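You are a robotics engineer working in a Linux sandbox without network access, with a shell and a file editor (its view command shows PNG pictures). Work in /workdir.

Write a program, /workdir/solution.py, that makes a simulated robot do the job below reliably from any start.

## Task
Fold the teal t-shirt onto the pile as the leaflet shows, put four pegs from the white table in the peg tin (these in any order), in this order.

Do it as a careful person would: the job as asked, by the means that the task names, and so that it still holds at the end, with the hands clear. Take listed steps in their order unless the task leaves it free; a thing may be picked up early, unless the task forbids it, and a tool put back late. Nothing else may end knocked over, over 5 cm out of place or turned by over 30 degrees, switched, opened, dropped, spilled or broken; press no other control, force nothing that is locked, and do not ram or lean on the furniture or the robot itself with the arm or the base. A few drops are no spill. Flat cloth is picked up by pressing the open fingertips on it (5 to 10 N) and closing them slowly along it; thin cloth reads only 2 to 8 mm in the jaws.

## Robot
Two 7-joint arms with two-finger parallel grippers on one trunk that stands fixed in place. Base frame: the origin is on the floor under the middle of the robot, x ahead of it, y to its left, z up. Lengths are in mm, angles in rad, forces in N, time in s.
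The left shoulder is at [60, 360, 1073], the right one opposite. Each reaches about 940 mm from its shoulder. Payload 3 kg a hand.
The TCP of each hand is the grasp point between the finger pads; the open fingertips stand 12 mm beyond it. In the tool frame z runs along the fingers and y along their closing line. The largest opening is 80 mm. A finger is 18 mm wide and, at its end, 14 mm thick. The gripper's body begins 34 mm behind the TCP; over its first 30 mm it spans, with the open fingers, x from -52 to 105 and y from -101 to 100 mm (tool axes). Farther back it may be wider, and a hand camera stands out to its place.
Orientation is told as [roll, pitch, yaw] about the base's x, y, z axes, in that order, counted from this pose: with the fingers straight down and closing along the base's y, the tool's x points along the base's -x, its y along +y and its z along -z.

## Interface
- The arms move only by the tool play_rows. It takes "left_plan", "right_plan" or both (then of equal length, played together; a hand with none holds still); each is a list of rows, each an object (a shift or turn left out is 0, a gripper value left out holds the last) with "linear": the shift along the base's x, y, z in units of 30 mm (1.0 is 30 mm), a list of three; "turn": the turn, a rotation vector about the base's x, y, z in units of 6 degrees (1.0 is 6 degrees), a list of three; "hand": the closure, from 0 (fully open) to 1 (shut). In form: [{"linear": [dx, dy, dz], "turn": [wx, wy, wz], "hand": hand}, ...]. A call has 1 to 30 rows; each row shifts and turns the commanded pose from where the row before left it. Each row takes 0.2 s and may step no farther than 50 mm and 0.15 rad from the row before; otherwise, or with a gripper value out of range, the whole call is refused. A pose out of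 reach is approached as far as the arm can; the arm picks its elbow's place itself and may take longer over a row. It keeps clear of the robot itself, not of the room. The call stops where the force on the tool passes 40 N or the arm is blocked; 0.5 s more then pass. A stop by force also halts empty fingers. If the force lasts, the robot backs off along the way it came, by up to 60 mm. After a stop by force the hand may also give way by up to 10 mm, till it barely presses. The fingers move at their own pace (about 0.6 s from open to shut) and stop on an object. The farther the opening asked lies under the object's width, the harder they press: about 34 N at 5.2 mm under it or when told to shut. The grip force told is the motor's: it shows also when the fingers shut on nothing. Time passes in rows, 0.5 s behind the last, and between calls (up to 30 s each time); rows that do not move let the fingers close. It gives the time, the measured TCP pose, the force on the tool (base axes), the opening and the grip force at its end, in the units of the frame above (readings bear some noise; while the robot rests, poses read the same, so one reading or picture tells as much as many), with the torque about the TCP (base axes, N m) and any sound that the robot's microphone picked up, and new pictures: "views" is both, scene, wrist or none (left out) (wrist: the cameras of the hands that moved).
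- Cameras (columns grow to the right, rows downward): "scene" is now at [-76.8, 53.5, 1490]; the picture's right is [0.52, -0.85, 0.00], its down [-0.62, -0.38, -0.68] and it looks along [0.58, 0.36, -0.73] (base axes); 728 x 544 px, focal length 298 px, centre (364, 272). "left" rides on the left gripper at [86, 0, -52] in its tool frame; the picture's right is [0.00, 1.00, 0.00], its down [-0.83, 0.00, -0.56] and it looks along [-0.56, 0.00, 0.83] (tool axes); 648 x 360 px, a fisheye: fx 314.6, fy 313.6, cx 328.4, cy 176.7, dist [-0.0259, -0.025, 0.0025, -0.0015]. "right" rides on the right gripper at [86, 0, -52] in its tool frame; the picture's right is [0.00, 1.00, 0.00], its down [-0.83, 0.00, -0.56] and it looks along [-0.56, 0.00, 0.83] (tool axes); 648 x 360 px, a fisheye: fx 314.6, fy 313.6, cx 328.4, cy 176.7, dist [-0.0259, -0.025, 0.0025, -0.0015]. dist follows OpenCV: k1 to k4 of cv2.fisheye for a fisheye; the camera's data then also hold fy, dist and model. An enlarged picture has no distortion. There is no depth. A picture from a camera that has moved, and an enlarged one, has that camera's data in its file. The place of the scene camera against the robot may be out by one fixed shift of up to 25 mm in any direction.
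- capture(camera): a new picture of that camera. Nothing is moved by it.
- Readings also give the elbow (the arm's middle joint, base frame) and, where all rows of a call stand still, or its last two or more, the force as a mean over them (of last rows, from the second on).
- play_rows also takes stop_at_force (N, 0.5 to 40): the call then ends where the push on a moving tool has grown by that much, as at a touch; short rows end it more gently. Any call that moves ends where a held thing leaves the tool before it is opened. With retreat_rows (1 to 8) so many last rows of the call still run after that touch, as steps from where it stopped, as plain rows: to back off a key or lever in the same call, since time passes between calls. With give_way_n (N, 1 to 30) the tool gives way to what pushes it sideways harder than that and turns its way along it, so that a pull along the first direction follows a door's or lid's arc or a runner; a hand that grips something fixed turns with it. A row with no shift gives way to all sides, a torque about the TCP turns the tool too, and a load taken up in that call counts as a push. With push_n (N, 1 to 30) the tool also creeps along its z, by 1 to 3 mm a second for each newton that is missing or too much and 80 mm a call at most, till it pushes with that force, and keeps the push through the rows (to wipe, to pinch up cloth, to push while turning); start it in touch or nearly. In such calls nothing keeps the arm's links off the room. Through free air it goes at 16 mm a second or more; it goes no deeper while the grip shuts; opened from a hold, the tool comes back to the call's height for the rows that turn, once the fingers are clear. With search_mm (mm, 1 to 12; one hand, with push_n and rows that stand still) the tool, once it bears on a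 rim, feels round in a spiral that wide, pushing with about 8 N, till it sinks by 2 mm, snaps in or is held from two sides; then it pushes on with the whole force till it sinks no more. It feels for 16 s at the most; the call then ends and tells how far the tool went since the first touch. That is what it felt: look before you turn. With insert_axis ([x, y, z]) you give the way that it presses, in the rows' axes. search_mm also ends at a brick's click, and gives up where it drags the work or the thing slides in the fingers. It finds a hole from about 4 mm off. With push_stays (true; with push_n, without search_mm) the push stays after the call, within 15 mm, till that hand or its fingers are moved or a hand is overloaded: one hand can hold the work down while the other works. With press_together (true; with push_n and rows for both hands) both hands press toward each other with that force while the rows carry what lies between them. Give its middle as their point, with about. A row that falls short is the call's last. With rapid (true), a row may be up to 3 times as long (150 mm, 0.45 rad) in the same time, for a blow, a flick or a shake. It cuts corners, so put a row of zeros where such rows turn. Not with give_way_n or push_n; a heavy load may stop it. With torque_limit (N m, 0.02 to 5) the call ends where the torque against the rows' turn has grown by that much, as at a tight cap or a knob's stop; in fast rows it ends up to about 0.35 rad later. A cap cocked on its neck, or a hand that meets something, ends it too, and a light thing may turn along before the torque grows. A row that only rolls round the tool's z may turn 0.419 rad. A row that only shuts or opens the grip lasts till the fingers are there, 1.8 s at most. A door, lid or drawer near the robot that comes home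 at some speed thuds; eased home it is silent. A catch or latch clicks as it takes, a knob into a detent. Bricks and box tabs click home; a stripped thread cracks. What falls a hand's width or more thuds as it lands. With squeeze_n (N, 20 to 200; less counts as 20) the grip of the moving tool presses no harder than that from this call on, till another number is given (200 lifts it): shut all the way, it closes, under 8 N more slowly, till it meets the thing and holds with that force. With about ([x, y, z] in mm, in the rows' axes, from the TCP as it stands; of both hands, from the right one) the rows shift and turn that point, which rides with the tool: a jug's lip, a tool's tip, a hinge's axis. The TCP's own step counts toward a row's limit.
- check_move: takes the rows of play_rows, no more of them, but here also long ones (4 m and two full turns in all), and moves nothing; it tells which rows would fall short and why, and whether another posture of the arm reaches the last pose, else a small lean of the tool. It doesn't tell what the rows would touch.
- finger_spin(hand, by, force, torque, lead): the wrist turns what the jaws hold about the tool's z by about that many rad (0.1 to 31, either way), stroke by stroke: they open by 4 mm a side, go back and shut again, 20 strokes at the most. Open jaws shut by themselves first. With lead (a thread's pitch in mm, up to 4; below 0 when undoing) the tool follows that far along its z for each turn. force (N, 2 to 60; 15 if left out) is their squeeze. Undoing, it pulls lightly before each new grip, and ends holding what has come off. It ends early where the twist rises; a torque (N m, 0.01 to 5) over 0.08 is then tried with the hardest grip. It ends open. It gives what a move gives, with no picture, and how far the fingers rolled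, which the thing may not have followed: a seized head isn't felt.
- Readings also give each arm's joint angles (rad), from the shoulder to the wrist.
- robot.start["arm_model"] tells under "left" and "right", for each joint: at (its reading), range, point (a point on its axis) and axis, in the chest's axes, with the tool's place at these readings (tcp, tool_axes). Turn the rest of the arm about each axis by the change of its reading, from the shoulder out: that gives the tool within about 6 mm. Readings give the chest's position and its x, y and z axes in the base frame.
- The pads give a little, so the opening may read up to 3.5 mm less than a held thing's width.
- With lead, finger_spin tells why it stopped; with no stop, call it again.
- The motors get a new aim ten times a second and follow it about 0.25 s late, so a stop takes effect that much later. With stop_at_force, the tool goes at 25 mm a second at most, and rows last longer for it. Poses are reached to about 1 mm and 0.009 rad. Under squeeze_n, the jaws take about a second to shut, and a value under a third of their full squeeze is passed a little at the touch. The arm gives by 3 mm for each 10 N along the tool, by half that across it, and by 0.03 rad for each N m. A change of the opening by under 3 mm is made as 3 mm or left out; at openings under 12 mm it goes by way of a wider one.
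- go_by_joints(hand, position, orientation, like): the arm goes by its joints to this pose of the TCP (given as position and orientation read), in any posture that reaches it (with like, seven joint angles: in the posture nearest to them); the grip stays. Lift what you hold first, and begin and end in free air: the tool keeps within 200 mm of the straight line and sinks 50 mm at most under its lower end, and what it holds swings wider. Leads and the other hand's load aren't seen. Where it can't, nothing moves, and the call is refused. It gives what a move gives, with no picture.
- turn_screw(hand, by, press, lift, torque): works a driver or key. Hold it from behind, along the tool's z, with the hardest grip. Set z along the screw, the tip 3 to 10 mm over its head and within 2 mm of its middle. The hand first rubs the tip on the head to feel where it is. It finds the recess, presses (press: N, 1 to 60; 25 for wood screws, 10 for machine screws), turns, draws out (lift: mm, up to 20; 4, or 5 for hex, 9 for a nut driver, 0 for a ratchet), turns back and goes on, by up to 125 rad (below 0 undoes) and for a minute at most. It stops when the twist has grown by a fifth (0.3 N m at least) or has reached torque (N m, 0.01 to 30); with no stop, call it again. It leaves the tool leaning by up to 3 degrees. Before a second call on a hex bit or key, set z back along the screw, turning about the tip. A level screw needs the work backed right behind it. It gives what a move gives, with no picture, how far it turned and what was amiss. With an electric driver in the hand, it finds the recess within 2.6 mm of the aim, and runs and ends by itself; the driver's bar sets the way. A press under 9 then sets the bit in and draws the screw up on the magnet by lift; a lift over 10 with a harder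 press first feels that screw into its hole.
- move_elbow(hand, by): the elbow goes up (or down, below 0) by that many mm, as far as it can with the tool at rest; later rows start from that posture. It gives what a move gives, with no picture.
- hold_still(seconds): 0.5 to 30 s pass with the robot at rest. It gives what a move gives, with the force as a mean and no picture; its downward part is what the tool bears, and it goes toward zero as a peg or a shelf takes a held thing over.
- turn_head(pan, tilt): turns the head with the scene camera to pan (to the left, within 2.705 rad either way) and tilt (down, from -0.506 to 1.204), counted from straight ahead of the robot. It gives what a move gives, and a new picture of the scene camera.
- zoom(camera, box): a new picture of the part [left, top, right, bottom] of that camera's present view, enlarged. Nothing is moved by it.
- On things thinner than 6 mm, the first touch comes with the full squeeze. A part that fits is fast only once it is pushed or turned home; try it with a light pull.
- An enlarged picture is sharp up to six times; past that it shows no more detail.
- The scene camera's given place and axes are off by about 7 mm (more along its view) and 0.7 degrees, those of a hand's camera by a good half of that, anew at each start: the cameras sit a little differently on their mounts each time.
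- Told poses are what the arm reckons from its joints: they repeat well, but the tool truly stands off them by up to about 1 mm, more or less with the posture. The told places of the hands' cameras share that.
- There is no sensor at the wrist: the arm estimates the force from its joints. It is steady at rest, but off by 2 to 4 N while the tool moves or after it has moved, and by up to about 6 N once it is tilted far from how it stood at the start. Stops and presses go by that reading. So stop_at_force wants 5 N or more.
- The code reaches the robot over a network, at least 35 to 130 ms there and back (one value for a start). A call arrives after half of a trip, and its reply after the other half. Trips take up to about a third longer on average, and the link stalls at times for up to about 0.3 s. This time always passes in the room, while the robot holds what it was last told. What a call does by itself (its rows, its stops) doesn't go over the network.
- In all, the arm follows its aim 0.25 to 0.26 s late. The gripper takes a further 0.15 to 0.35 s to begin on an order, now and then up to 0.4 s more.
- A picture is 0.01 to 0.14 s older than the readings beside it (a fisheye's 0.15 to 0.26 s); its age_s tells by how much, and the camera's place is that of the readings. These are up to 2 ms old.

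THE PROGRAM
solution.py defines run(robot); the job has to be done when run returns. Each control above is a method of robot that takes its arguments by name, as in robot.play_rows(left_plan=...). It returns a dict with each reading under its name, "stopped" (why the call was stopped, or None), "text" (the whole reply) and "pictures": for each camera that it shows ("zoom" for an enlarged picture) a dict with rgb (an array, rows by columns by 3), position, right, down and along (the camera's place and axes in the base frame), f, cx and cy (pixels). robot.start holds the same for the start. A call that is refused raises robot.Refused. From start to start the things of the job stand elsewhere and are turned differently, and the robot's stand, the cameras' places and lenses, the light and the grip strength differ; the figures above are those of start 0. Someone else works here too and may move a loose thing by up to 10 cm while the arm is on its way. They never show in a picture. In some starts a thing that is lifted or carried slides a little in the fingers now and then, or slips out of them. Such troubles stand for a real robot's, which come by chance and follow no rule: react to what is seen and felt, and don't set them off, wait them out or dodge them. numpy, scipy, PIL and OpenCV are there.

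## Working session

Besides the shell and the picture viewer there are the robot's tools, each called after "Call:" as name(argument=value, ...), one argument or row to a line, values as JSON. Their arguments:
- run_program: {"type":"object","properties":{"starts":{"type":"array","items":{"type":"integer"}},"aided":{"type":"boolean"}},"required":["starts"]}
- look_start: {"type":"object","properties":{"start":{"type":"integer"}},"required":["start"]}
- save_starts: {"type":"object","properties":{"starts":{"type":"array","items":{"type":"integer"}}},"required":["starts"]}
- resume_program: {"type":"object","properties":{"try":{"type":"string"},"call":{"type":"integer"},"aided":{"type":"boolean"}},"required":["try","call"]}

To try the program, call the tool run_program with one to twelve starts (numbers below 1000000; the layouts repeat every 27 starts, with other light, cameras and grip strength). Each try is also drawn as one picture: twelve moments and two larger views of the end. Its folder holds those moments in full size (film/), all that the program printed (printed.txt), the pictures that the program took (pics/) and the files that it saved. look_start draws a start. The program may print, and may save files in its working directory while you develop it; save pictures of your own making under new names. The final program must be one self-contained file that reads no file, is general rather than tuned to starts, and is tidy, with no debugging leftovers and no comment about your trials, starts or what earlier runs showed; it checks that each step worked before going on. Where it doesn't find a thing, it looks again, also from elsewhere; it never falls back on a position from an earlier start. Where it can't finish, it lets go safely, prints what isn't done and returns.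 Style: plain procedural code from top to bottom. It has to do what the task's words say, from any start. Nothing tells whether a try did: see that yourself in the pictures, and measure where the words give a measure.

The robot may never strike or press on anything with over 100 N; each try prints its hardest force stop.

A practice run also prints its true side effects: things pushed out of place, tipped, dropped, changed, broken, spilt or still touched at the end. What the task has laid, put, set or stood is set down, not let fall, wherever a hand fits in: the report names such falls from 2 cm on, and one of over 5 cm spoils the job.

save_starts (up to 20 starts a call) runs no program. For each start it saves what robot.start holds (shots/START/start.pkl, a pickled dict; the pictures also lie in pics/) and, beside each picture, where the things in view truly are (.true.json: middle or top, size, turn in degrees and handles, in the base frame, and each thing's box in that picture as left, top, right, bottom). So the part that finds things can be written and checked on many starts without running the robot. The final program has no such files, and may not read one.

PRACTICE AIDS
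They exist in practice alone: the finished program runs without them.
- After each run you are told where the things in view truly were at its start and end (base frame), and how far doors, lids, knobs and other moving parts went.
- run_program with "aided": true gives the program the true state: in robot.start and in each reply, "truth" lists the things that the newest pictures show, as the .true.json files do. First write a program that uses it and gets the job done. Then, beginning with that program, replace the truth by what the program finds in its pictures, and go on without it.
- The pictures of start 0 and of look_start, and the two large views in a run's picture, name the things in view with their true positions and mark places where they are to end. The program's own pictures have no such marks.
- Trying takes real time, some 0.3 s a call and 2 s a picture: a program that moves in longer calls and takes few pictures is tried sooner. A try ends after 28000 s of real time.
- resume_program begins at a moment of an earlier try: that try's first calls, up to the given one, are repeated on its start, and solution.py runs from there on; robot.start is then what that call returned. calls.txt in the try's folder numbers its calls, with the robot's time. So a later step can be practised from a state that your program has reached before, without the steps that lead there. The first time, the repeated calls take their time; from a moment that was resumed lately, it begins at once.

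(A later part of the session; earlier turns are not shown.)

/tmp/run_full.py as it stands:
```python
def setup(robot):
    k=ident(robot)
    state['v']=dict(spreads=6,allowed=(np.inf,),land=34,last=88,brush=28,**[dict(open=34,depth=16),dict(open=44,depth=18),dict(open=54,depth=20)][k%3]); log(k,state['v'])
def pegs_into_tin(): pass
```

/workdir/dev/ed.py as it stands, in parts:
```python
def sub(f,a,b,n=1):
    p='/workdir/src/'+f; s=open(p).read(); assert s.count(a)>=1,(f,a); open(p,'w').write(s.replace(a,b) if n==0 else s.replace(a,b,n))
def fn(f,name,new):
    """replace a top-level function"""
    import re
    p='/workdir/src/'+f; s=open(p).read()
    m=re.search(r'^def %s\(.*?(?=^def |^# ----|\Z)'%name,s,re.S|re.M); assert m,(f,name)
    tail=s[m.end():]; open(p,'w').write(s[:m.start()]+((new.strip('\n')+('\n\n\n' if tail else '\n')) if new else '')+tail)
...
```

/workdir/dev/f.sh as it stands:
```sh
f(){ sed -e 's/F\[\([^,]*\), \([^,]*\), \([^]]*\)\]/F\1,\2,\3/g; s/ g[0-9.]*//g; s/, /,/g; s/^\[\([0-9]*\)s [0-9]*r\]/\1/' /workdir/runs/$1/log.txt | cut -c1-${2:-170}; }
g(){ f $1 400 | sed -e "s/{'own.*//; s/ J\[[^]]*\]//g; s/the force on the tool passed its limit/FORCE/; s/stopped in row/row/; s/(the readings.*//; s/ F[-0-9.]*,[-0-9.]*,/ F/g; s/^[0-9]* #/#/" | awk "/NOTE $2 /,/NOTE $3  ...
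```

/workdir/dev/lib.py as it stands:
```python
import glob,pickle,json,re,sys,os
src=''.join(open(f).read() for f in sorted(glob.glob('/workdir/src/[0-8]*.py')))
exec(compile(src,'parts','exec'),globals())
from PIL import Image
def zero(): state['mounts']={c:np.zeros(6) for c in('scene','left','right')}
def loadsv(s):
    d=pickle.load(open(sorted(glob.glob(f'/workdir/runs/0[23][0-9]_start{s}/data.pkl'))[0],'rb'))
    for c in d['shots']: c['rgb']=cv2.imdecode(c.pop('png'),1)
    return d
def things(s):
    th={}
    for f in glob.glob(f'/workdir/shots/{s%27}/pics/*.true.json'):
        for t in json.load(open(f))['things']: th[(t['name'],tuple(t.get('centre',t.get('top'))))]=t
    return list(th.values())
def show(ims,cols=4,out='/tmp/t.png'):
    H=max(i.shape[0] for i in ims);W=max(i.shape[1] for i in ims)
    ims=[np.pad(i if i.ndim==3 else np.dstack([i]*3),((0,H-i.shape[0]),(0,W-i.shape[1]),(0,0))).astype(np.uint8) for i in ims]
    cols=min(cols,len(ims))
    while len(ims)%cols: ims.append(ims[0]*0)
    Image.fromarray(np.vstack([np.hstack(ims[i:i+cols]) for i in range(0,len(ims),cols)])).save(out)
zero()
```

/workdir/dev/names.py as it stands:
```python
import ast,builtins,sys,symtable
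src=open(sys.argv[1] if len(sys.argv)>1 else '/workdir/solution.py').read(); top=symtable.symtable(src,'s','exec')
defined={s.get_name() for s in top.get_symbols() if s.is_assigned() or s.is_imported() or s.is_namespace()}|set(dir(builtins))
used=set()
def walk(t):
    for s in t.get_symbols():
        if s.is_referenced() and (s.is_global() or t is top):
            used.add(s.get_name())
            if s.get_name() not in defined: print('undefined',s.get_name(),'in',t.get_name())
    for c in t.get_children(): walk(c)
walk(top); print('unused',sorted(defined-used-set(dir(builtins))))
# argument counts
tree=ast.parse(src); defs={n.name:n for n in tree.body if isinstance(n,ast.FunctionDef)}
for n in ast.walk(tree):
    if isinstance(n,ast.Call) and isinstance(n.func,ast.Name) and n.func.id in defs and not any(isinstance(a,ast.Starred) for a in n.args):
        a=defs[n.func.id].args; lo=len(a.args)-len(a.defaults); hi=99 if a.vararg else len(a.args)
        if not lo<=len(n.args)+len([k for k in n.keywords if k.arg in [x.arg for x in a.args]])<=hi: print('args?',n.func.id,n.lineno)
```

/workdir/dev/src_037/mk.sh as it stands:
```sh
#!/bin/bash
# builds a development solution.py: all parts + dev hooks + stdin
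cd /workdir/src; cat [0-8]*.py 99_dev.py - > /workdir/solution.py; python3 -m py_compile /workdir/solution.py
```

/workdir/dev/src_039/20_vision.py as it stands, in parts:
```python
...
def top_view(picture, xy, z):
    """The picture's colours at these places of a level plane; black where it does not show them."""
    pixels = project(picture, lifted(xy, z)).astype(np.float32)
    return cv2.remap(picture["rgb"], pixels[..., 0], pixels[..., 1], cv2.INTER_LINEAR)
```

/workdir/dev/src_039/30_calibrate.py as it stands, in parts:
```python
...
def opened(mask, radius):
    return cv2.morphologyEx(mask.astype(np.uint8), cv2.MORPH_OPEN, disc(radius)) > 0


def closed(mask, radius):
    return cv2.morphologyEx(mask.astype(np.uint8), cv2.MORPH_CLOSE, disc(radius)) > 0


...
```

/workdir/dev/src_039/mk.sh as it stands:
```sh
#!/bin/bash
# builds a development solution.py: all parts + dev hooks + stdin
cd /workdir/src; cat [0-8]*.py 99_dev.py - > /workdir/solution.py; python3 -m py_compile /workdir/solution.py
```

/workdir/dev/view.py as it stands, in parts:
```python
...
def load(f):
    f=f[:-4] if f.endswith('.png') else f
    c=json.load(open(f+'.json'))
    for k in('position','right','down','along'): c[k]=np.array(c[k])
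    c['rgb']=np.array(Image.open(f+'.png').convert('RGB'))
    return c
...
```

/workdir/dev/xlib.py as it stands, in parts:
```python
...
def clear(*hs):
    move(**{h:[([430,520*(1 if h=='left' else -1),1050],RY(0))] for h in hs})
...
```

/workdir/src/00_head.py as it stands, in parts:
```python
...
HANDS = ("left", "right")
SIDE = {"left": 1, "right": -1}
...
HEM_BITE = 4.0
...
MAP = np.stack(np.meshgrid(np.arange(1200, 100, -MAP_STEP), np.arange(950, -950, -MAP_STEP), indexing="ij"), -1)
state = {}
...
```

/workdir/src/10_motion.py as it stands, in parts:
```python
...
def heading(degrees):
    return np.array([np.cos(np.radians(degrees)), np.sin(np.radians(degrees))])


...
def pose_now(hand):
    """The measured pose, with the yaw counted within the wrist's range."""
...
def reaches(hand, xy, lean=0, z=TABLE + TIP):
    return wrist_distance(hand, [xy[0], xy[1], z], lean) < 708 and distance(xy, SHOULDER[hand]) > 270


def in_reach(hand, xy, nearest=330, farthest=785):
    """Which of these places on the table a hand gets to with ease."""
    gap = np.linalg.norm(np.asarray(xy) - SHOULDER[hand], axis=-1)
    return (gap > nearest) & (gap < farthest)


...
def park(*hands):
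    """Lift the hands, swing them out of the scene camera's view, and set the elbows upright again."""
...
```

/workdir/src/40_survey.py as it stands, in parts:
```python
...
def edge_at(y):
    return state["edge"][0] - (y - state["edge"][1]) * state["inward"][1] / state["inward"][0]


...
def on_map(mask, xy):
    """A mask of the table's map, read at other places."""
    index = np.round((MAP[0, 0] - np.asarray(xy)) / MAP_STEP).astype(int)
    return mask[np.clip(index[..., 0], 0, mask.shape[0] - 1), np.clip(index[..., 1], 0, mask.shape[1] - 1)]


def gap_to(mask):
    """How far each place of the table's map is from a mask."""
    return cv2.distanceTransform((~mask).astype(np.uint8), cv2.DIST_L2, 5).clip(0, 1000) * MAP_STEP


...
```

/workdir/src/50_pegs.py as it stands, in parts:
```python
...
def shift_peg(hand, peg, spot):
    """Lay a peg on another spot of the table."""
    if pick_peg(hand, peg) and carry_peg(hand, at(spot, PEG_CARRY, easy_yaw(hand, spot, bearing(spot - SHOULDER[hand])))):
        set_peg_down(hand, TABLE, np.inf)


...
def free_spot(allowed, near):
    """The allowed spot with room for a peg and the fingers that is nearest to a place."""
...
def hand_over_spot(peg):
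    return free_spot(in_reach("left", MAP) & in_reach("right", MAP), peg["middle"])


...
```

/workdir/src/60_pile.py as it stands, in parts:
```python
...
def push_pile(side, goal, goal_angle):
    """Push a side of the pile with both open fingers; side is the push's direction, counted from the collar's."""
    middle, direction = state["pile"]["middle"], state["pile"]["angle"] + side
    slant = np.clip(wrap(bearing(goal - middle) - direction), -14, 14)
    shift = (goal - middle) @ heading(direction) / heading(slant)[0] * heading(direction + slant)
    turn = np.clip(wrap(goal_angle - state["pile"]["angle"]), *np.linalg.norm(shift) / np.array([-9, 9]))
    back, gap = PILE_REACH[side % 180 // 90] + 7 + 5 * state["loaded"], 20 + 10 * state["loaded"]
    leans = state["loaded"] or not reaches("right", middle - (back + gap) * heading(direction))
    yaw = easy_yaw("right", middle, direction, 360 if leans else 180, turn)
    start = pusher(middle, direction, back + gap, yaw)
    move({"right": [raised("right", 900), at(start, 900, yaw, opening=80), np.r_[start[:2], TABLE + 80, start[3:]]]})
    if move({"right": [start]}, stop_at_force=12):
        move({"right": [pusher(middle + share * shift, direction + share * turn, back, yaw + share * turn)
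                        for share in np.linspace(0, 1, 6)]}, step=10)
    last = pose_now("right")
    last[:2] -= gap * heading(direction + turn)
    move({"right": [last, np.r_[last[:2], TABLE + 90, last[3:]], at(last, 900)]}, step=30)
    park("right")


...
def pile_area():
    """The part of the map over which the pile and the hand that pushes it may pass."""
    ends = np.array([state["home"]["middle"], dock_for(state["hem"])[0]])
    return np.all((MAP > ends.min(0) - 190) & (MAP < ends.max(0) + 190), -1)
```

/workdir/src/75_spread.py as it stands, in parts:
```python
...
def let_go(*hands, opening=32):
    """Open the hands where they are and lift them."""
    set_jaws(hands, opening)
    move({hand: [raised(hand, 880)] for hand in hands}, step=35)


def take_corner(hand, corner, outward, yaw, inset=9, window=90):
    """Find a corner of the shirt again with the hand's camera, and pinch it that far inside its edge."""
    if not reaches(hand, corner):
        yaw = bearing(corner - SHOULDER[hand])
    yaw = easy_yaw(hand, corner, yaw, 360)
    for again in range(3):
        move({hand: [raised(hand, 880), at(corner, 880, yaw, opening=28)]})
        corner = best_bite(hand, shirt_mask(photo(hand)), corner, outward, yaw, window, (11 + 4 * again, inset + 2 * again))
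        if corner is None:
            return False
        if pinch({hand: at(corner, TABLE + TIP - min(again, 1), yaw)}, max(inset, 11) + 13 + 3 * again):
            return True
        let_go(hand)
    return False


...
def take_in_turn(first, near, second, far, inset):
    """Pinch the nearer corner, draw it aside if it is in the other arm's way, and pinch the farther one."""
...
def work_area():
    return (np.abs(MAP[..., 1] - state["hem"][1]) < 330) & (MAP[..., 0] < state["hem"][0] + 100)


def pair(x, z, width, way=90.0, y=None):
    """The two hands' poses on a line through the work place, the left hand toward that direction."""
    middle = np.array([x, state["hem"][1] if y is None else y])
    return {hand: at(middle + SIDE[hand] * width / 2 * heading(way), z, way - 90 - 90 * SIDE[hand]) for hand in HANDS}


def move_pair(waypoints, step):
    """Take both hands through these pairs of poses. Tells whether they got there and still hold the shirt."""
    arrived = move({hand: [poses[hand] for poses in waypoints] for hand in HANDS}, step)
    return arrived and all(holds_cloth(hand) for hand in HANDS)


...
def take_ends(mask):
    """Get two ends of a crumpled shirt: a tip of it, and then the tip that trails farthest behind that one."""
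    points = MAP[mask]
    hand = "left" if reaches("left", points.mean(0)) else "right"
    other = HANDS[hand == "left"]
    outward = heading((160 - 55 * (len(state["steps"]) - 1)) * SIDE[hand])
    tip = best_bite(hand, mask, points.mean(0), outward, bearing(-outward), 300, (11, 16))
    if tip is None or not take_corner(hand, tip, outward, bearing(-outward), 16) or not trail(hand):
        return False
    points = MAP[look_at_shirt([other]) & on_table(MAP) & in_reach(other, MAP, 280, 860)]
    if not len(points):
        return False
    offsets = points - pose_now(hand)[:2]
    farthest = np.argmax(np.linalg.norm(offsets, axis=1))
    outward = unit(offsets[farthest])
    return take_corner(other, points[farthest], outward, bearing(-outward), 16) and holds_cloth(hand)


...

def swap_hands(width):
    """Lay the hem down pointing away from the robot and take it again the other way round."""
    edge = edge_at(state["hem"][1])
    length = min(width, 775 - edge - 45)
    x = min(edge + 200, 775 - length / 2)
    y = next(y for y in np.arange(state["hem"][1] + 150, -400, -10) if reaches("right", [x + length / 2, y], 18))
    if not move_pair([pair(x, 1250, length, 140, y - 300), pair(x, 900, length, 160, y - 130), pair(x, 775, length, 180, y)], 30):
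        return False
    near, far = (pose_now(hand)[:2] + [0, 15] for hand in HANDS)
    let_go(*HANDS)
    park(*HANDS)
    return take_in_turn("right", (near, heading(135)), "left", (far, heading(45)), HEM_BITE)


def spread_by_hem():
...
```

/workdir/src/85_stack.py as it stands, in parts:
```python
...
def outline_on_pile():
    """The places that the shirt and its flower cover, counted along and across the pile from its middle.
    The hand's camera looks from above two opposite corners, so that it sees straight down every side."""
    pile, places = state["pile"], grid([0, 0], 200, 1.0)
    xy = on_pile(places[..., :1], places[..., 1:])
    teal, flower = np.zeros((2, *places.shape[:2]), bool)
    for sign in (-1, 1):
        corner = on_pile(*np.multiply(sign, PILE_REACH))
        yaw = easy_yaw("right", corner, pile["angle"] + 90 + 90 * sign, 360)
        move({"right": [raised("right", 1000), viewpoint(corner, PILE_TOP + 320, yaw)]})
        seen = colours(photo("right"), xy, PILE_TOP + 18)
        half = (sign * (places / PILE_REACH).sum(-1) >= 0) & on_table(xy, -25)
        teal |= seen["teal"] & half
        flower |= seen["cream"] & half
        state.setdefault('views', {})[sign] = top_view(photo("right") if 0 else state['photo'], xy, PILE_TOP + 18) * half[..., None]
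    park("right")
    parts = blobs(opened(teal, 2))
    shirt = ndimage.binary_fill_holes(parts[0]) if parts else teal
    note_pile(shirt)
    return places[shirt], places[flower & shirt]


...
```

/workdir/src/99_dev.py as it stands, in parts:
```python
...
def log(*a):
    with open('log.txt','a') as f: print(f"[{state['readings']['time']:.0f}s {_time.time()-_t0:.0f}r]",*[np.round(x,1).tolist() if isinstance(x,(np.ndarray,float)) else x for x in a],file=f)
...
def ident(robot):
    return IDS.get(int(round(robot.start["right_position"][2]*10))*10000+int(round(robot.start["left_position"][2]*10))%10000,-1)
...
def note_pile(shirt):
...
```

```bash
cd /workdir/src; cat 40_survey.py; grep -h ONPILE ../runs/04[0-4]*/log.txt | head -20; ls ../runs/044_start7/pics | tail
```

```text
# ---------------------------------------------------------------- finding the things on the table

def colours(picture, xy, z):
    """Masks of the job's colours at these places of a level plane."""
    view = top_view(picture, xy, z)
    balanced = cv2.GaussianBlur((view + 2.0) / state["white"][picture["camera"]], (0, 0), 0.7)
    hue, strength, light = cv2.split(cv2.cvtColor(balanced.astype(np.float32), cv2.COLOR_RGB2HSV))
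    shown = ndimage.binary_erosion(view.any(-1), iterations=2, border_value=1)
    return {"shown": shown,
            "light": light,
            "white": shown & (strength < 0.1) & (light > 0.4),
            "teal": shown & (strength > 0.33) & (hue > 160) & (hue < 205),
            "yellow": shown & (strength > 0.4) & (hue >= 40.5) & (hue < 65),
            "brown": shown & (strength > 0.4) & (hue >= 20) & (hue < 40.5),
            "red": shown & (strength > 0.55) & (np.abs(wrap(hue)) < 16),
            "cream": shown & (strength > 0.1) & (strength < 0.4) & (hue > 15) & (hue < 70) & (light > 0.6)}


def fit_box(picture, points, z, size):
    """Middle, direction and misfit of the box of that size whose outline, seen at mid height z, these points fill."""
    place = corrected(picture)[0]
    slant = (points.mean(0) - place[:2]) * size[2] / (place[2] - z)
    angles = np.arange(0, 360, 5.0)
    normals = heading(angles).T
    extent = (points @ normals.T).max(0) - np.abs(normals @ slant) / 2
    fits = []
    for angle in np.arange(-90, 90, 1.0):
        rest = extent - np.array(size[:2]) @ np.abs(heading(angles - angle)) / 2
        middle = rest @ normals / 36
        fits.append((np.sqrt(np.mean((rest - normals @ middle) ** 2)), angle, middle))
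    misfit, angle, middle = min(fits, key=lambda fit: fit[0])
    return {"middle": middle, "angle": angle, "misfit": misfit}


def within(xy, box, size, margin=0.0):
    """Which of these places lie on a box's footprint."""
    along = heading(box["angle"])
    offset = np.asarray(xy) - box["middle"]
    return (np.abs(offset @ along) < size[0] / 2 + margin) & (np.abs(offset @ leftward(along)) < size[1] / 2 + margin)


def on_table(xy, margin=0.0):
    """Which of these places lie behind the table's near edge."""
    return (np.asarray(xy) - state["edge"]) @ state["inward"] > margin


def edge_at(y):
    return state["edge"][0] - (y - state["edge"][1]) * state["inward"][1] / state["inward"][0]


def find_edge(xy, seen):
    """The table's near edge, from where the white top begins straight ahead of the robot."""
    top = blobs(opened(closed(seen["white"], 2), 12))[0]
    columns = np.flatnonzero((np.abs(xy[0, :, 1]) < 250) & top.any(0))
    nearest = np.where(top, xy[..., 0], np.inf).min(0)[columns]
    y, gap = xy[0, columns, 1], len(columns) // 2
    slope = np.median((nearest[gap:] - nearest[:-gap]) / (y[gap:] - y[:-gap]))
    state["edge"] = np.array([np.median(nearest - slope * y) + 15, 0.0])
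    state["inward"] = unit([1, -slope])
    along = leftward(state["inward"])
    line = state["edge"] + np.arange(-900, 900, 5.0)[:, None] * along
    rim = blobs(ndimage.binary_closing(on_map(top, line + 10 * state["inward"]), iterations=8))[0]
    ends = line[rim & ndimage.binary_opening(~on_map(top, line - 40 * state["inward"]), iterations=4)][[0, -1]]
    state["ends"] = [end @ along if on_map(seen["shown"], end + side * 90 * along) else side * 900 for end, side in zip(ends, (-1, 1))]


def find_leaflet(xy, seen):
    """The part of the map that the leaflet covers, told by its print."""
    coloured = ndimage.binary_dilation(seen["teal"] | seen["yellow"] | seen["brown"] | seen["red"], iterations=8)
    strokes = seen["light"] < 0.85 * cv2.morphologyEx(seen["light"], cv2.MORPH_CLOSE, disc(3))
    paper = ndimage.uniform_filter(seen["white"] * 1.0, 15) > 0.3
    parts = blobs(closed(strokes & paper & ~coloured & seen["shown"] & on_table(xy, 200), 14), 1500)
    if not parts:
        raise GiveUp("the leaflet is not in view")
    front = xy[parts[0]]
    eye = state["overview"]["position"][:2]
    corners = (xy[0, 0] - np.r_[front, eye + 3 * (front - eye)])[:, ::-1] / MAP_STEP
    mask = cv2.fillConvexPoly(np.zeros(xy.shape[:2], np.uint8), cv2.convexHull(corners.astype(np.int32)), 1)
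    state["leaflet"] = cv2.dilate(mask, disc(25 / MAP_STEP)) > 0


def on_map(mask, xy):
    """A mask of the table's map, read at other places."""
    index = np.round((MAP[0, 0] - np.asarray(xy)) / MAP_STEP).astype(int)
    return mask[np.clip(index[..., 0], 0, mask.shape[0] - 1), np.clip(index[..., 1], 0, mask.shape[1] - 1)]


def gap_to(mask):
    """How far each place of the table's map is from a mask."""
    return cv2.distanceTransform((~mask).astype(np.uint8), cv2.DIST_L2, 5).clip(0, 1000) * MAP_STEP


def usable(xy):
    """Which of these places lie on the table and in front of the leaflet."""
    along = np.asarray(xy) @ leftward(state["inward"])
    return on_table(xy) & (along > state["ends"][0] - 60) & (along < state["ends"][1] + 60) & ~on_map(state["leaflet"], xy)


def find_pile(picture, near):
    xy = grid(near, 260, 1.5)
    seen = colours(picture, xy, PILE_TOP - 13)
    parts = blobs(opened(seen["yellow"] & usable(xy), 4), 8000)
    pile = fit_box(picture, xy[parts[0]], PILE_TOP - 13, PILE) if parts else None
    if pile is None or pile["misfit"] > 15:
        return None
    flower = ndimage.binary_fill_holes(parts[0]) & ~parts[0]
    if flower.any() and (xy[flower].mean(0) - pile["middle"]) @ heading(pile["angle"]) > 0:
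        pile["angle"] = wrap(pile["angle"] + 180)
    return pile


def find_tin(picture, near):
    xy = grid(near, 220, 1.5)
    seen = colours(picture, xy, TABLE + TIN[2] / 2)
    red = seen["red"] & usable(xy) & ~ndimage.binary_dilation(opened(seen["yellow"], 5), iterations=30)
    parts = blobs(closed(red, 4), 3500)
    tin = fit_box(picture, xy[parts[0]], TABLE + TIN[2] / 2, TIN) if parts else None
    return tin if tin and tin["misfit"] < 12 else None


def find_pegs(picture, xy, step):
    """The pegs that lie on the table in a picture; one that the shirt touches or hides is not free."""
    seen = colours(picture, xy, TABLE + PEG[2] / 2)
    others = opened(seen["yellow"], 6 / step) | opened(seen["red"], 4 / step)
    others = ndimage.binary_fill_holes(closed(others, 25 / step) | seen["teal"])
    brown = seen["brown"] & usable(xy) & (cv2.dilate((others & ~seen["teal"]).astype(np.uint8), disc(5 / step)) == 0)
    gap = ndimage.distance_transform_edt(~opened(seen["teal"], 3 / step)) * step
    pegs = []
    for part in blobs(closed(opened(brown, 1.6 / step), 4 / step), 250 / step ** 2):
        peg = fit_box(picture, xy[part], TABLE + PEG[2] / 2, PEG)
        jaws = within(xy, peg, (24, 56))
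        peg["free"] = peg["misfit"] < 8.5 and not np.any(gap[jaws | part] < 2)
        pegs.append(peg)
    return pegs


def survey(hands=HANDS):
    """Look over the whole table with the scene camera: its map, the pegs on it, and the room between things."""
    park(*hands)
    tiles = [scene_photo([680, y], 340) for y in (480, -480, 0)]
    seen = colours(state["overview"], MAP, TABLE)
    for tile in tiles:
        part = colours(tile, MAP, TABLE)
        seen = {name: np.where(part["shown"], part[name], seen[name]) for name in seen}
    if "edge" not in state:
        find_edge(MAP, seen)
        find_leaflet(MAP, seen)
    pegs = []
    for tile, low, high in zip(tiles, (240, -1000, -240), (1000, -240, 240)):
        pegs += [peg for peg in find_pegs(tile, MAP, MAP_STEP) if low - 5 < peg["middle"][1] < high + 5
                 and all(distance(peg["middle"], other["middle"]) > 15 for other in pegs)]
    things = opened(seen["teal"] | seen["yellow"] | seen["brown"] | seen["red"], 1) & usable(MAP)
    along = MAP @ leftward(state["inward"])
    clear = usable(MAP) & ~on_table(MAP, 600) & (along > state["ends"][0]) & (along < state["ends"][1])
    state["room"] = gap_to(~clear | ndimage.binary_fill_holes(things))
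    state["heights"] = np.select([gap_to(opened(seen["teal"], 3) & usable(MAP)) < 100,
                                  gap_to(opened(seen["red"] | seen["yellow"], 3) & usable(MAP)) < 60],
                                 [TABLE + 120, TABLE + 72], PEG_CARRY)
    return seen, pegs


def locate(name, colour, finder, seen):
    """Find the pile or the tin: roughly in the table's map and then in an enlarged picture, or else from above."""
    for part in blobs(opened(seen[colour], 4) & usable(MAP), 800)[:3]:
        near = MAP[part].mean(0)
        found = finder(scene_photo(near, 210), near)
        if found:
            return found
    for picture in views_from_above():
        for part in blobs(opened(colours(picture, MAP, TABLE)[colour], 4) & usable(MAP), 800)[:3]:
            found = finder(picture, MAP[part].mean(0))
            if found:
                return found
    raise GiveUp("the %s is not in view" % name)
[818s 2809r] ONPILE edges [44.0, 4.0, -77.0, -3.0] bulges [3.0, 1.0, 1.0, 3.0] askew 1.6 fill 87.3
296_zoom.json
296_zoom.png
298_zoom.json
298_zoom.png
304_right.json
304_right.png
307_right.json
307_right.png
310_zoom.json
310_zoom.png
```

```bash
cd /workdir/dev; cat > /tmp/c.py <<'EOF'
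import cv2,numpy as np,pickle,glob
for run in ['044_start7']+[g.split('/')[-1] for g in sorted(glob.glob('/workdir/runs/040*'))]:
    d='/workdir/runs/'+run; s=pickle.load(open((d if run[:3]=='040' else '/workdir/runs/040_start7')+'/state.pkl','rb'))
    ps=sorted(glob.glob(d+'/pile*.pkl'))
    if not ps: continue
    k=int(ps[0][-6:-4]); im=cv2.imread(d+'/note%02d.jpg'%k)[...,::-1]
    b=((im+2.0)/s['white']['right']).astype(np.float32); h,st,l=cv2.split(cv2.cvtColor(b,cv2.COLOR_RGB2HSV))
    m=np.unpackbits(pickle.load(open(ps[0],'rb'))['shirt'])[:401*401].reshape(401,401)[30:-30,30:-30]>0
    fl=m&~((h>140)&(h<220))&(st<0.45)
    print(run,m.sum(),fl.sum(),s['white']['right'].round(), fl.any() and [np.percentile(x[fl],[20,50,80]).round(2).tolist() for x in (h,st,l)])
EOF
python3 /tmp/c.py; python3 notes.py '040_start25' 250 '0,16' 8; . ./f.sh; f 040_start25 200 | grep -E "PILE|dock|AFTER|MISFIT" | cut -c1-200
```

```text
044_start7 33848 71 [166. 158. 155.] [[9.01, 29.36, 131.58], [0.06, 0.16, 0.36], [0.15, 0.21, 0.51]]
040_start1 43204 310 [187. 175. 174.] [[0.83, 2.06, 330.77], [0.4, 0.43, 0.44], [0.61, 0.62, 0.64]]
040_start10 39221 59 [170. 178. 185.] [[0.6, 139.91, 357.16], [0.06, 0.42, 0.45], [0.44, 0.64, 0.65]]
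040_start11 29565 47 [162. 156. 153.] [[5.35, 60.63, 126.46], [0.12, 0.17, 0.43], [0.17, 0.21, 0.7]]
040_start14 26126 46 [186. 192. 202.] [[274.5, 305.23, 333.08], [0.04, 0.08, 0.15], [0.14, 0.17, 0.37]]
040_start18 53331 440 [175. 165. 157.] [[1.3, 4.28, 357.07], [0.28, 0.39, 0.42], [0.62, 0.65, 0.7]]
040_start20 32520 3671 [182. 172. 163.] [[45.73, 52.98, 73.53], [0.11, 0.14, 0.18], [1.13, 1.31, 1.38]]
040_start21 51419 671 [188. 191. 194.] [[0.33, 88.08, 358.11], [0.32, 0.38, 0.42], [0.56, 0.6, 0.71]]
040_start25 20556 20 [157. 156. 153.] [[22.43, 72.5, 121.4], [0.07, 0.12, 0.19], [0.29, 0.35, 0.45]]
040_start26 26320 144 [195. 187. 191.] [[1.77, 356.02, 357.99], [0.33, 0.4, 0.44], [0.55, 0.58, 0.62]]
040_start3 47603 273 [165. 167. 181.] [[220.73, 356.75, 358.86], [0.16, 0.39, 0.43], [0.23, 0.67, 0.82]]
040_start7 32203 48 [166. 158. 155.] [[35.41, 124.78, 357.45], [0.08, 0.14, 0.44], [0.18, 0.22, 0.7]]
418 dock [470.0,-400.0] 5.0 0
434 PILE 180 [456.4,-666.6] 6.0 [([458.0,-664.0,771.0],-84.0),([468.0,-669.0,750.0],-86.0)]
456 PILE 90 [456.9,-396.1] 8.0 [([458.0,-394.0,771.0],-82.0),([468.0,-396.0,750.0],-84.0)]
509 MISFIT inf
524 PILE 270 [511.4,-426.2] 2.0 [([458.0,-396.0,771.0],-82.0),([468.0,-397.0,750.0],-84.0)]
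540 PILE 270 [511.2,-426.6] 2.0 [([458.0,-396.0,771.0],-82.0),([469.0,-398.0,750.0],-84.0)]
557 PILE 270 [511.0,-426.5] 2.0 [([459.0,-398.0,771.0],-82.0),([469.0,-398.0,750.0],-84.0)]
574 PILE 270 [510.8,-426.4] 2.0 [([459.0,-398.0,771.0],-82.0),([469.0,-398.0,750.0],-84.0)]
591 PILE 270 [510.8,-427.0] 2.0 [([459.0,-398.0,771.0],-82.0),([469.0,-398.0,750.0],-84.0)]
608 PILE 270 [511.0,-426.8] 2.0 [([459.0,-398.0,771.0],-82.0),([469.0,-398.0,750.0],-84.0)]
626 PILE 270 [511.1,-426.9] 2.0 [([459.0,-398.0,771.0],-82.0),([469.0,-398.0,750.0],-84.0)]
626 AFTER shirt_onto_pile hem [785.0,20.0] edge [335.0,0.0] home [540.1,-677.5] -2.0 pile [511.1,-426.9] 2.0
626 AFTER pegs_into_tin hem [785.0,20.0] edge [335.0,0.0] home [540.1,-677.5] -2.0 pile [511.1,-426.9] 2.0
```

View /tmp/t.png

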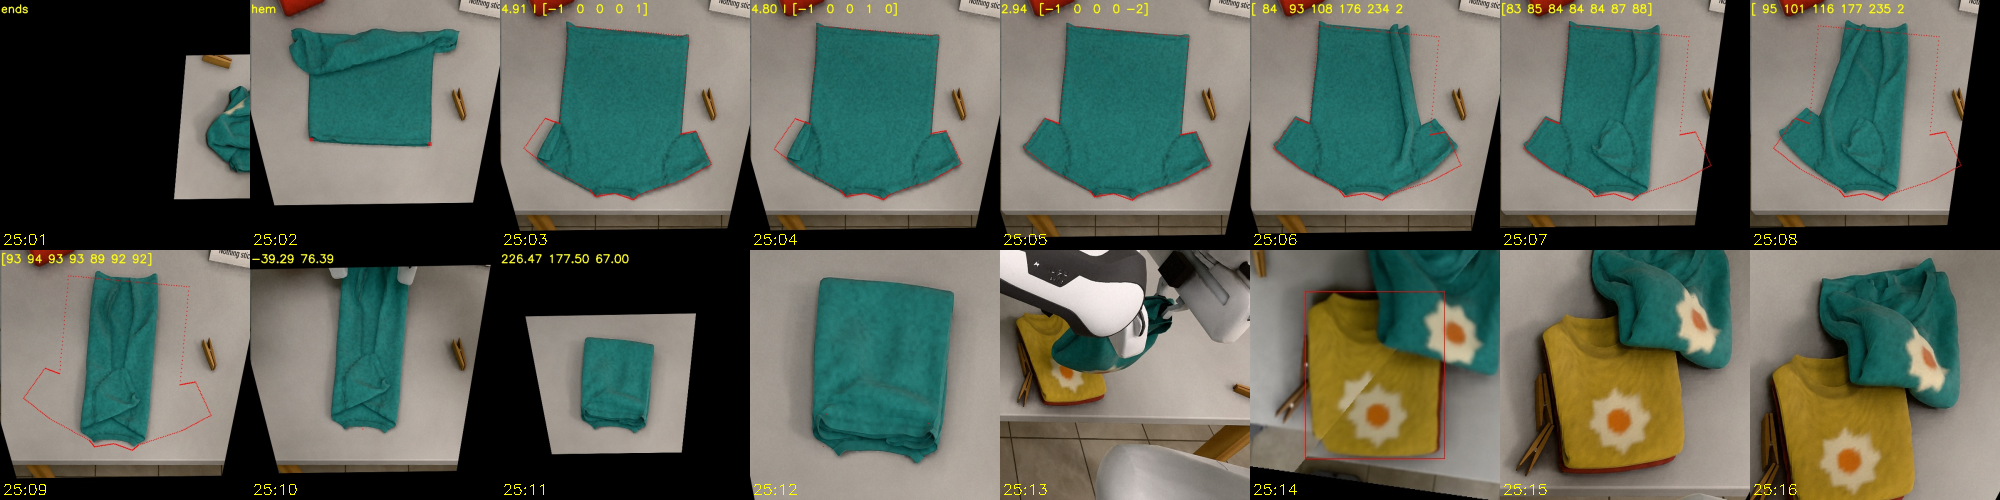

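```bash
cd /workdir/dev; . ./f.sh; f 040_start25 330 | awk '/NOTE 12 /,/TRUE/' | sed -e "s/{'own.*//" | cut -c1-330 | head -24; cat ../src/50_pegs.py
```

```text
456 NOTE 12 0 
461 #263 l [449,168,900,-96,-1,-12] F0.7,-0.4,2.4 o33.8 r [429,-71,900,85,1,12] F0.3,-1.2,0.8 o80.0 
463 #264 l [447,119,850,-95,-1,-12] F1.7,-0.4,2.1 o33.8 r [434,-21,850,85,1,12] F0.8,-1.0,-1.3 o80.0 
464 #265 l [445,118,788,-95,3,-12] F0.9,-1.6,2.9 o43.9 r [433,-21,787,85,5,12] F0.1,-0.9,-0.7 o44.1 
466 #266 l [447,119,758,-95,4,-12] F0.1,-1.7,9.7 o43.9 r [434,-21,759,85,5,12] F0.8,-1.7,7.1 o44.1 
472 #267 l [448,119,759,-95,3,-12] F3.8,-1.9,11.7 o4.4 r [436,-21,760,85,5,12] F3.4,-2.0,11.3 o8.6 
472 #268 l [444,119,765,-96,2,-12] F2.3,-3.6,1.4 o4.4 r [432,-22,765,85,5,11] F1.6,-2.1,0.5 o7.2 
479 #269 l [337,-342,1037,-82,2,-17] F0.9,-1.6,2.0 o4.4 r [355,-480,1037,98,-3,17] F-0.8,-0.5,0.0 o6.7 
479 HANG 13 [[321.0,-386.0,1033.0],[325.0,-452.0,1030.0],[338.0,-358.0,957.0],[363.0,-460.0,962.0]]
483 #271 l [533,-316,822,-82,3,-17] F1.0,-1.5,1.8 o4.4 r [554,-453,822,98,-2,17] F0.1,-0.2,-0.3 o6.8 
485 #272 l [533,-316,822,-82,3,-17] F1.3,-1.6,1.9 o44.3 r [554,-453,822,98,-2,17] F0.3,-0.2,-0.2 o43.9 
487 #273 l [592,-306,810,-82,11,-17] F1.7,1.9,4.2 o44.3 r [612,-445,810,98,5,18] F-0.8,-0.5,-0.2 o43.9 
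489 #274 l [586,-257,1001,-82,11,-16] F2.6,-2.1,0.6 o44.3 r [618,-495,1002,98,6,18] F0.5,-0.9,-0.8 o43.9 
494 #275 l [389,599,1102,0,0,0] F0.0,0.8,1.3 o44.3 r [390,-598,1100,0,0,0] F0.5,-1.0,-1.0 o43.9 
497 #277 r [429,-496,1033,8,-12,-2] F-0.4,-2.0,0.4 o43.9 
503 #279 r [485,-296,1032,188,12,1] F1.5,-1.0,-0.8 o43.9 
509 #281 r [389,-601,1101,0,0,0] F-0.8,0.1,-0.7 o43.9 
509 TRUE 14 corners [[233,-175,746],[230,-15,749],[44,-8,791],[18,-173,752]] own [[214,-77,756],[213,-111,759],[131,-40,786],[132,-144,749]] neck [[196,-106,759]] 816.0 yellow [[1,2,771]] [0]

# ---------------------------------------------------------------- pegs

def holds_peg(hand):
    return 5 < reading(hand, "opening") < 26


def pick_peg(hand, peg, lean=0.0):
    """Take a peg across its middle, with the fingers leaning along it by that angle."""
    for _ in range(3):
        yaw = easy_yaw(hand, peg["middle"], peg["angle"])
        move({hand: [raised(hand, 880), at(peg["middle"], 880, yaw, opening=80)]})
        close = find_pegs(photo(hand), grid(peg["middle"], 150, 1.0), 1.0)
        close = [other for other in close if other["free"]]
        if not close:
            state["passed_over"].append(peg["middle"])
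            return False
        expected, peg = peg, min(close, key=lambda other: distance(other["middle"], peg["middle"]))
        if distance(peg["middle"], expected["middle"]) < 15:
            break
    yaw = easy_yaw(hand, peg["middle"], peg["angle"])
    leaning = lean * heading(yaw)
    move({hand: [at(peg["middle"], TABLE + 50, yaw, leaning, 40)]})
    if move({hand: [at(peg["middle"], TABLE + 16, yaw, leaning)]}, stop_at_force=15):
        set_jaws([hand], 0, squeeze_n=40)
    move({hand: [raised(hand, PEG_CARRY)]}, step=25)
    if not holds_peg(hand):
        set_jaws([hand], 60)
    return holds_peg(hand)


def worth_a_try(peg):
    """Whether the hand's camera has not already looked twice in vain for this peg."""
    return sum(distance(peg["middle"], place) < 20 for place in state["passed_over"]) < 2


def carry_peg(hand, pose):
    """Carry the peg to above its place, as low as the things on the way allow."""
    start = pose_now(hand)
    way = start[:2] + np.linspace(0, 1, 40)[:, None] * (pose[:2] - start[:2])
    height = on_map(state["heights"], way).max()
    move({hand: [raised(hand, height), np.r_[pose[:2], max(height, pose[2]), pose[3:]], pose]}, step=35)
    return holds_peg(hand)


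def set_peg_down(hand, floor, highest):
    """Lower the peg till it rests, and let go unless it rests too high."""
    pose = pose_now(hand)
    move({hand: [np.r_[pose[:2], floor + 16, pose[3:]]]}, stop_at_force=7)
    rests = reading(hand, "position")[2] < highest
    if rests:
        set_jaws([hand], 30)
    move({hand: [raised(hand, 830)]}, step=20)
    return rests


def shift_peg(hand, peg, spot):
    """Lay a peg on another spot of the table."""
    if pick_peg(hand, peg) and carry_peg(hand, at(spot, PEG_CARRY, easy_yaw(hand, spot, bearing(spot - SHOULDER[hand])))):
        set_peg_down(hand, TABLE, np.inf)


def peg_into_tin(peg, count):
    """Lay a peg in the tin; the pegs go side by side in two layers."""
    def place():
        outward = unit(state["tin"]["middle"] - SHOULDER["left"])
        spot = state["tin"]["middle"] - 6 * outward + (13 if count % 2 else -13) * leftward(outward)
        pose = with_reach("left", at(spot, TABLE + 30, bearing(outward)))
        pose[2] = TABLE + 70
        return pose

    if not pick_peg("left", peg, min(22, np.linalg.norm(place()[4:6]))):
        return False
    for attempt in range(3):
        if not carry_peg("left", place()):
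            return False
        if set_peg_down("left", TABLE + 4, TABLE + 52 + 20 * attempt):
            return True
        state["tin"] = locate("tin", "red", find_tin, survey()[0])
    return False


def free_spot(allowed, near):
    """The allowed spot with room for a peg and the fingers that is nearest to a place."""
    for room in (75, 60, 48):
        spots = MAP[allowed & (state["room"] > room)]
        if len(spots):
            return spots[np.argmin(np.linalg.norm(spots - near, axis=1))]
    return None


def hand_over_spot(peg):
    return free_spot(in_reach("left", MAP) & in_reach("right", MAP), peg["middle"])


def clear_pegs(area, hands=HANDS):
    """Move the pegs that can be taken out of an area of the map, to the tin's side where they can get there."""
    state["passed_over"] = []
    for _ in range(12):
        pegs = [peg for peg in survey(hands)[1] if peg["free"] and worth_a_try(peg) and on_map(area, peg["middle"])
                and any(reaches(hand, peg["middle"], 10) for hand in hands)]
        if not pegs:
            return
        peg = max(pegs, key=lambda other: other["middle"][1])
        hand = next(hand for hand in hands if reaches(hand, peg["middle"], 10))
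        spot = hand_over_spot(peg) if hand == "right" and len(hands) == 2 else None
        if spot is None:
            spot = free_spot(in_reach(hand, MAP) & ~area, [500, 450 * SIDE[hand]])
        if spot is None:
            return
        shift_peg(hand, peg, spot)


def loose_pegs(expected):
    """The pegs on the table; if some are expected and the scene camera shows none, they are sought from above."""
    seen, pegs = survey()
    state["tin"] = locate("tin", "red", find_tin, seen)

    def whole(found):
        return [peg for peg in found if peg["misfit"] < 12 and worth_a_try(peg) and not within(peg["middle"], state["tin"], TIN)]

    if expected and not whole(pegs):
        pegs = [peg for picture in views_from_above() for peg in find_pegs(picture, MAP, MAP_STEP) if peg["free"]]
    return whole(pegs)


def pegs_into_tin():
    """Put the pegs in the tin; those on the far side of the table are first laid within the left hand's reach."""
    count, state["passed_over"] = 0, []
    for _ in range(20):
        pegs = loose_pegs(count < 4)
        if not pegs:
            break
        peg = max(pegs, key=lambda other: other["middle"][1])
        if reaches("left", peg["middle"], 15):
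            count += peg_into_tin(peg, count)
        elif reaches("right", peg["middle"], 25) and hand_over_spot(peg) is not None:
            shift_peg("right", peg, hand_over_spot(peg))
        else:
            break
    if count < 4 or pegs:
        raise GiveUp("%d were laid in it and %d are seen on the table" % (count, len(pegs)))
```

```bash
cd /workdir/dev; cat > /tmp/e.py <<'EOF'
from ed import *
sub('50_pegs.py','''        peg = max(pegs, key=lambda other: other["middle"][1])
        hand = next(hand for hand in hands if reaches(hand, peg["middle"], 10))
        spot = hand_over_spot(peg) if hand == "right" and len(hands) == 2 else None
        if spot is None:
            spot = free_spot(in_reach(hand, MAP) & ~area, [500, 450 * SIDE[hand]])
        if spot is None:
            return
        shift_peg(hand, peg, spot)
''','''        peg = max(pegs, key=lambda other: other["middle"][1])
        spots = {hand: free_spot(in_reach(hand, MAP) & ~area, [500, 450 * SIDE[hand]]) for hand in hands}
        hand = next((hand for hand in hands if spots[hand] is not None), None)
        if hand is None:
            return
        if not reaches(hand, peg["middle"], 10):
            hand = HANDS[hand == "left"]
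            spots[hand] = hand_over_spot(peg)
        if spots[hand] is None:
            return
        shift_peg(hand, peg, spots[hand])
''')
sub('60_pile.py','''    last[:2] -= gap * heading(direction + turn)
''','''    last[:3] += [*-gap * heading(direction + turn), 10]
''')
sub('85_stack.py','''        flower |= seen["cream"] & half
''','''        flower |= (seen["light"] > 0.7) & half
''')
sub('85_stack.py','''    shirt = ndimage.binary_fill_holes(parts[0]) if parts else teal
    note_pile(shirt)
    return places[shirt], places[flower & shirt]''','''    teal = parts[0] if parts else teal
    shirt = ndimage.binary_fill_holes(closed(teal, 22))
    note_pile(shirt)
    return places[shirt], places[opened(flower & shirt & ~teal, 3)]''')
sub('75_spread.py','''    hand = "left" if reaches("left", points.mean(0)) else "right"
    other = HANDS[hand == "left"]
    outward''','''    hands = [hand for hand in HANDS if in_reach(hand, points.mean(0), 270, 740)]
    hand = hands[state["steps"].count("ends") // 3 % len(hands)] if hands else HANDS[int(points[:, 1].mean() < 0)]
    other = HANDS[hand == "left"]
    outward''')
EOF
PYTHONPATH=. python3 /tmp/e.py; grep -n "def closed\|def opened\|def blobs\|def disc" -A4 ../src/*.py | cut -d- -f3- | head -30; cat > /tmp/c.py <<'EOF'
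import pickle,sys,cv2
sys.path.insert(0,'/workdir'); import solution as S, numpy as np
ims=[]
for r in ('040_start25','040_start6'):
    S.state.clear(); S.state.update(pickle.load(open('/workdir/runs/%s/state.pkl'%r,'rb'))); S.state['pile']=S.state['home']
    area=S.work_area()|S.pile_area()
    im=S.top_view(S.state['overview'],S.MAP,740.).copy(); im[area]=im[area]*0.6
    for h,c in(('left',(255,0,0)),('right',(0,0,255))):
        m=S.in_reach(h,S.MAP)&~area&(S.state['room']>48); im[m]=c; print(r,h,S.free_spot(S.in_reach(h,S.MAP)&~area,[500,450*S.SIDE[h]]))
    ims.append(im)
cv2.imwrite('/tmp/t.png',np.hstack(ims)[50:500,:,::-1])
EOF
cd ../src; ./mk.sh < /tmp/run_full.py; python3 /tmp/c.py
```

```text
../src/30_calibrate.py:4:def disc(radius):
    return cv2.getStructuringElement(cv2.MORPH_ELLIPSE, (2 * int(radius) + 1,) * 2)


../src/30_calibrate.py:8:def opened(mask, radius):
    return cv2.morphologyEx(mask.astype(np.uint8), cv2.MORPH_OPEN, disc(radius)) > 0


../src/30_calibrate.py:12:def closed(mask, radius):
    return cv2.morphologyEx(mask.astype(np.uint8), cv2.MORPH_CLOSE, disc(radius)) > 0


../src/30_calibrate.py:16:def blobs(mask, least=1):
    """The connected parts of a mask, the largest first."""
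    labels, count = ndimage.label(mask)
    sizes = np.bincount(labels.ravel(), minlength=count + 1)[1:]
    return [labels == i + 1 for i in np.argsort(-sizes) if sizes[i] >= least]
040_start25 left None
040_start25 right [ 732. -328.]
040_start6 left [676. 312.]
040_start6 right [ 554. -670.]
```

View /tmp/t.png

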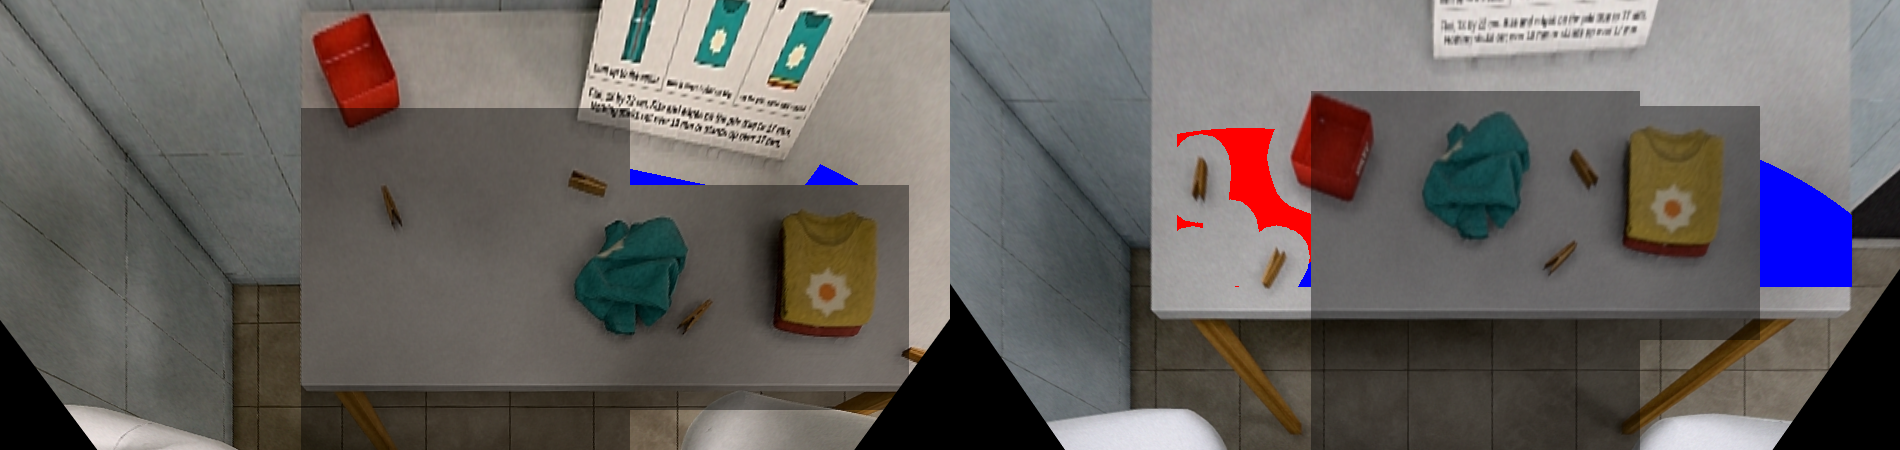

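```bash
cd /workdir/dev; cat > /tmp/e.py <<'EOF'
from ed import *
sub('75_spread.py','''    if not reaches(hand, corner):
        yaw =''','''    if not reaches(hand, corner) or on_map(gap_to(state["leaflet"]), corner) < 35:
        yaw =''')
fn('75_spread.py','swap_hands','''def swap_hands(width):
    """Lay the hem down pointing away from the robot and take it again the other way round."""
    edge = edge_at(state["hem"][1])
    length = min(width, 775 - edge - 45)
    x, way = min(edge + 200, 775 - length / 2), 75 + length / 3
    y = next(y for y in np.arange(state["hem"][1] + 150, -400, -10) if reaches("right", [x + length / 2, y], 18))
    if not move_pair([pair(x, 1250, length, way - 40, y - 300), pair(x, 900, length, way - 20, y - 130),
                      pair(x, 775, length, way, y)], 30):
        return False
    near, far = (pose_now(hand)[:2] + [0, 15] for hand in HANDS)
    let_go(*HANDS)
    park(*HANDS)
    return take_in_turn("right", (near, heading(way - 45)), "left", (far, heading(way - 135)), HEM_BITE)
''')
EOF
PYTHONPATH=. python3 /tmp/e.py; cat > /tmp/run_full.py <<'EOF'
def setup(robot):
    k=ident(robot)
    state['v']=dict(spreads=9,allowed=(2.0,np.inf),**[dict(land=40,last=50),dict(land=49,last=53),dict(land=58,last=56)][k%3]); log(k,state['v'])
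def pegs_into_tin(): pass
EOF
cd ../src; ./mk.sh < /tmp/run_full.py; cd ../dev; python3 names.py
```

```text
unused ['run', 'snap']
```

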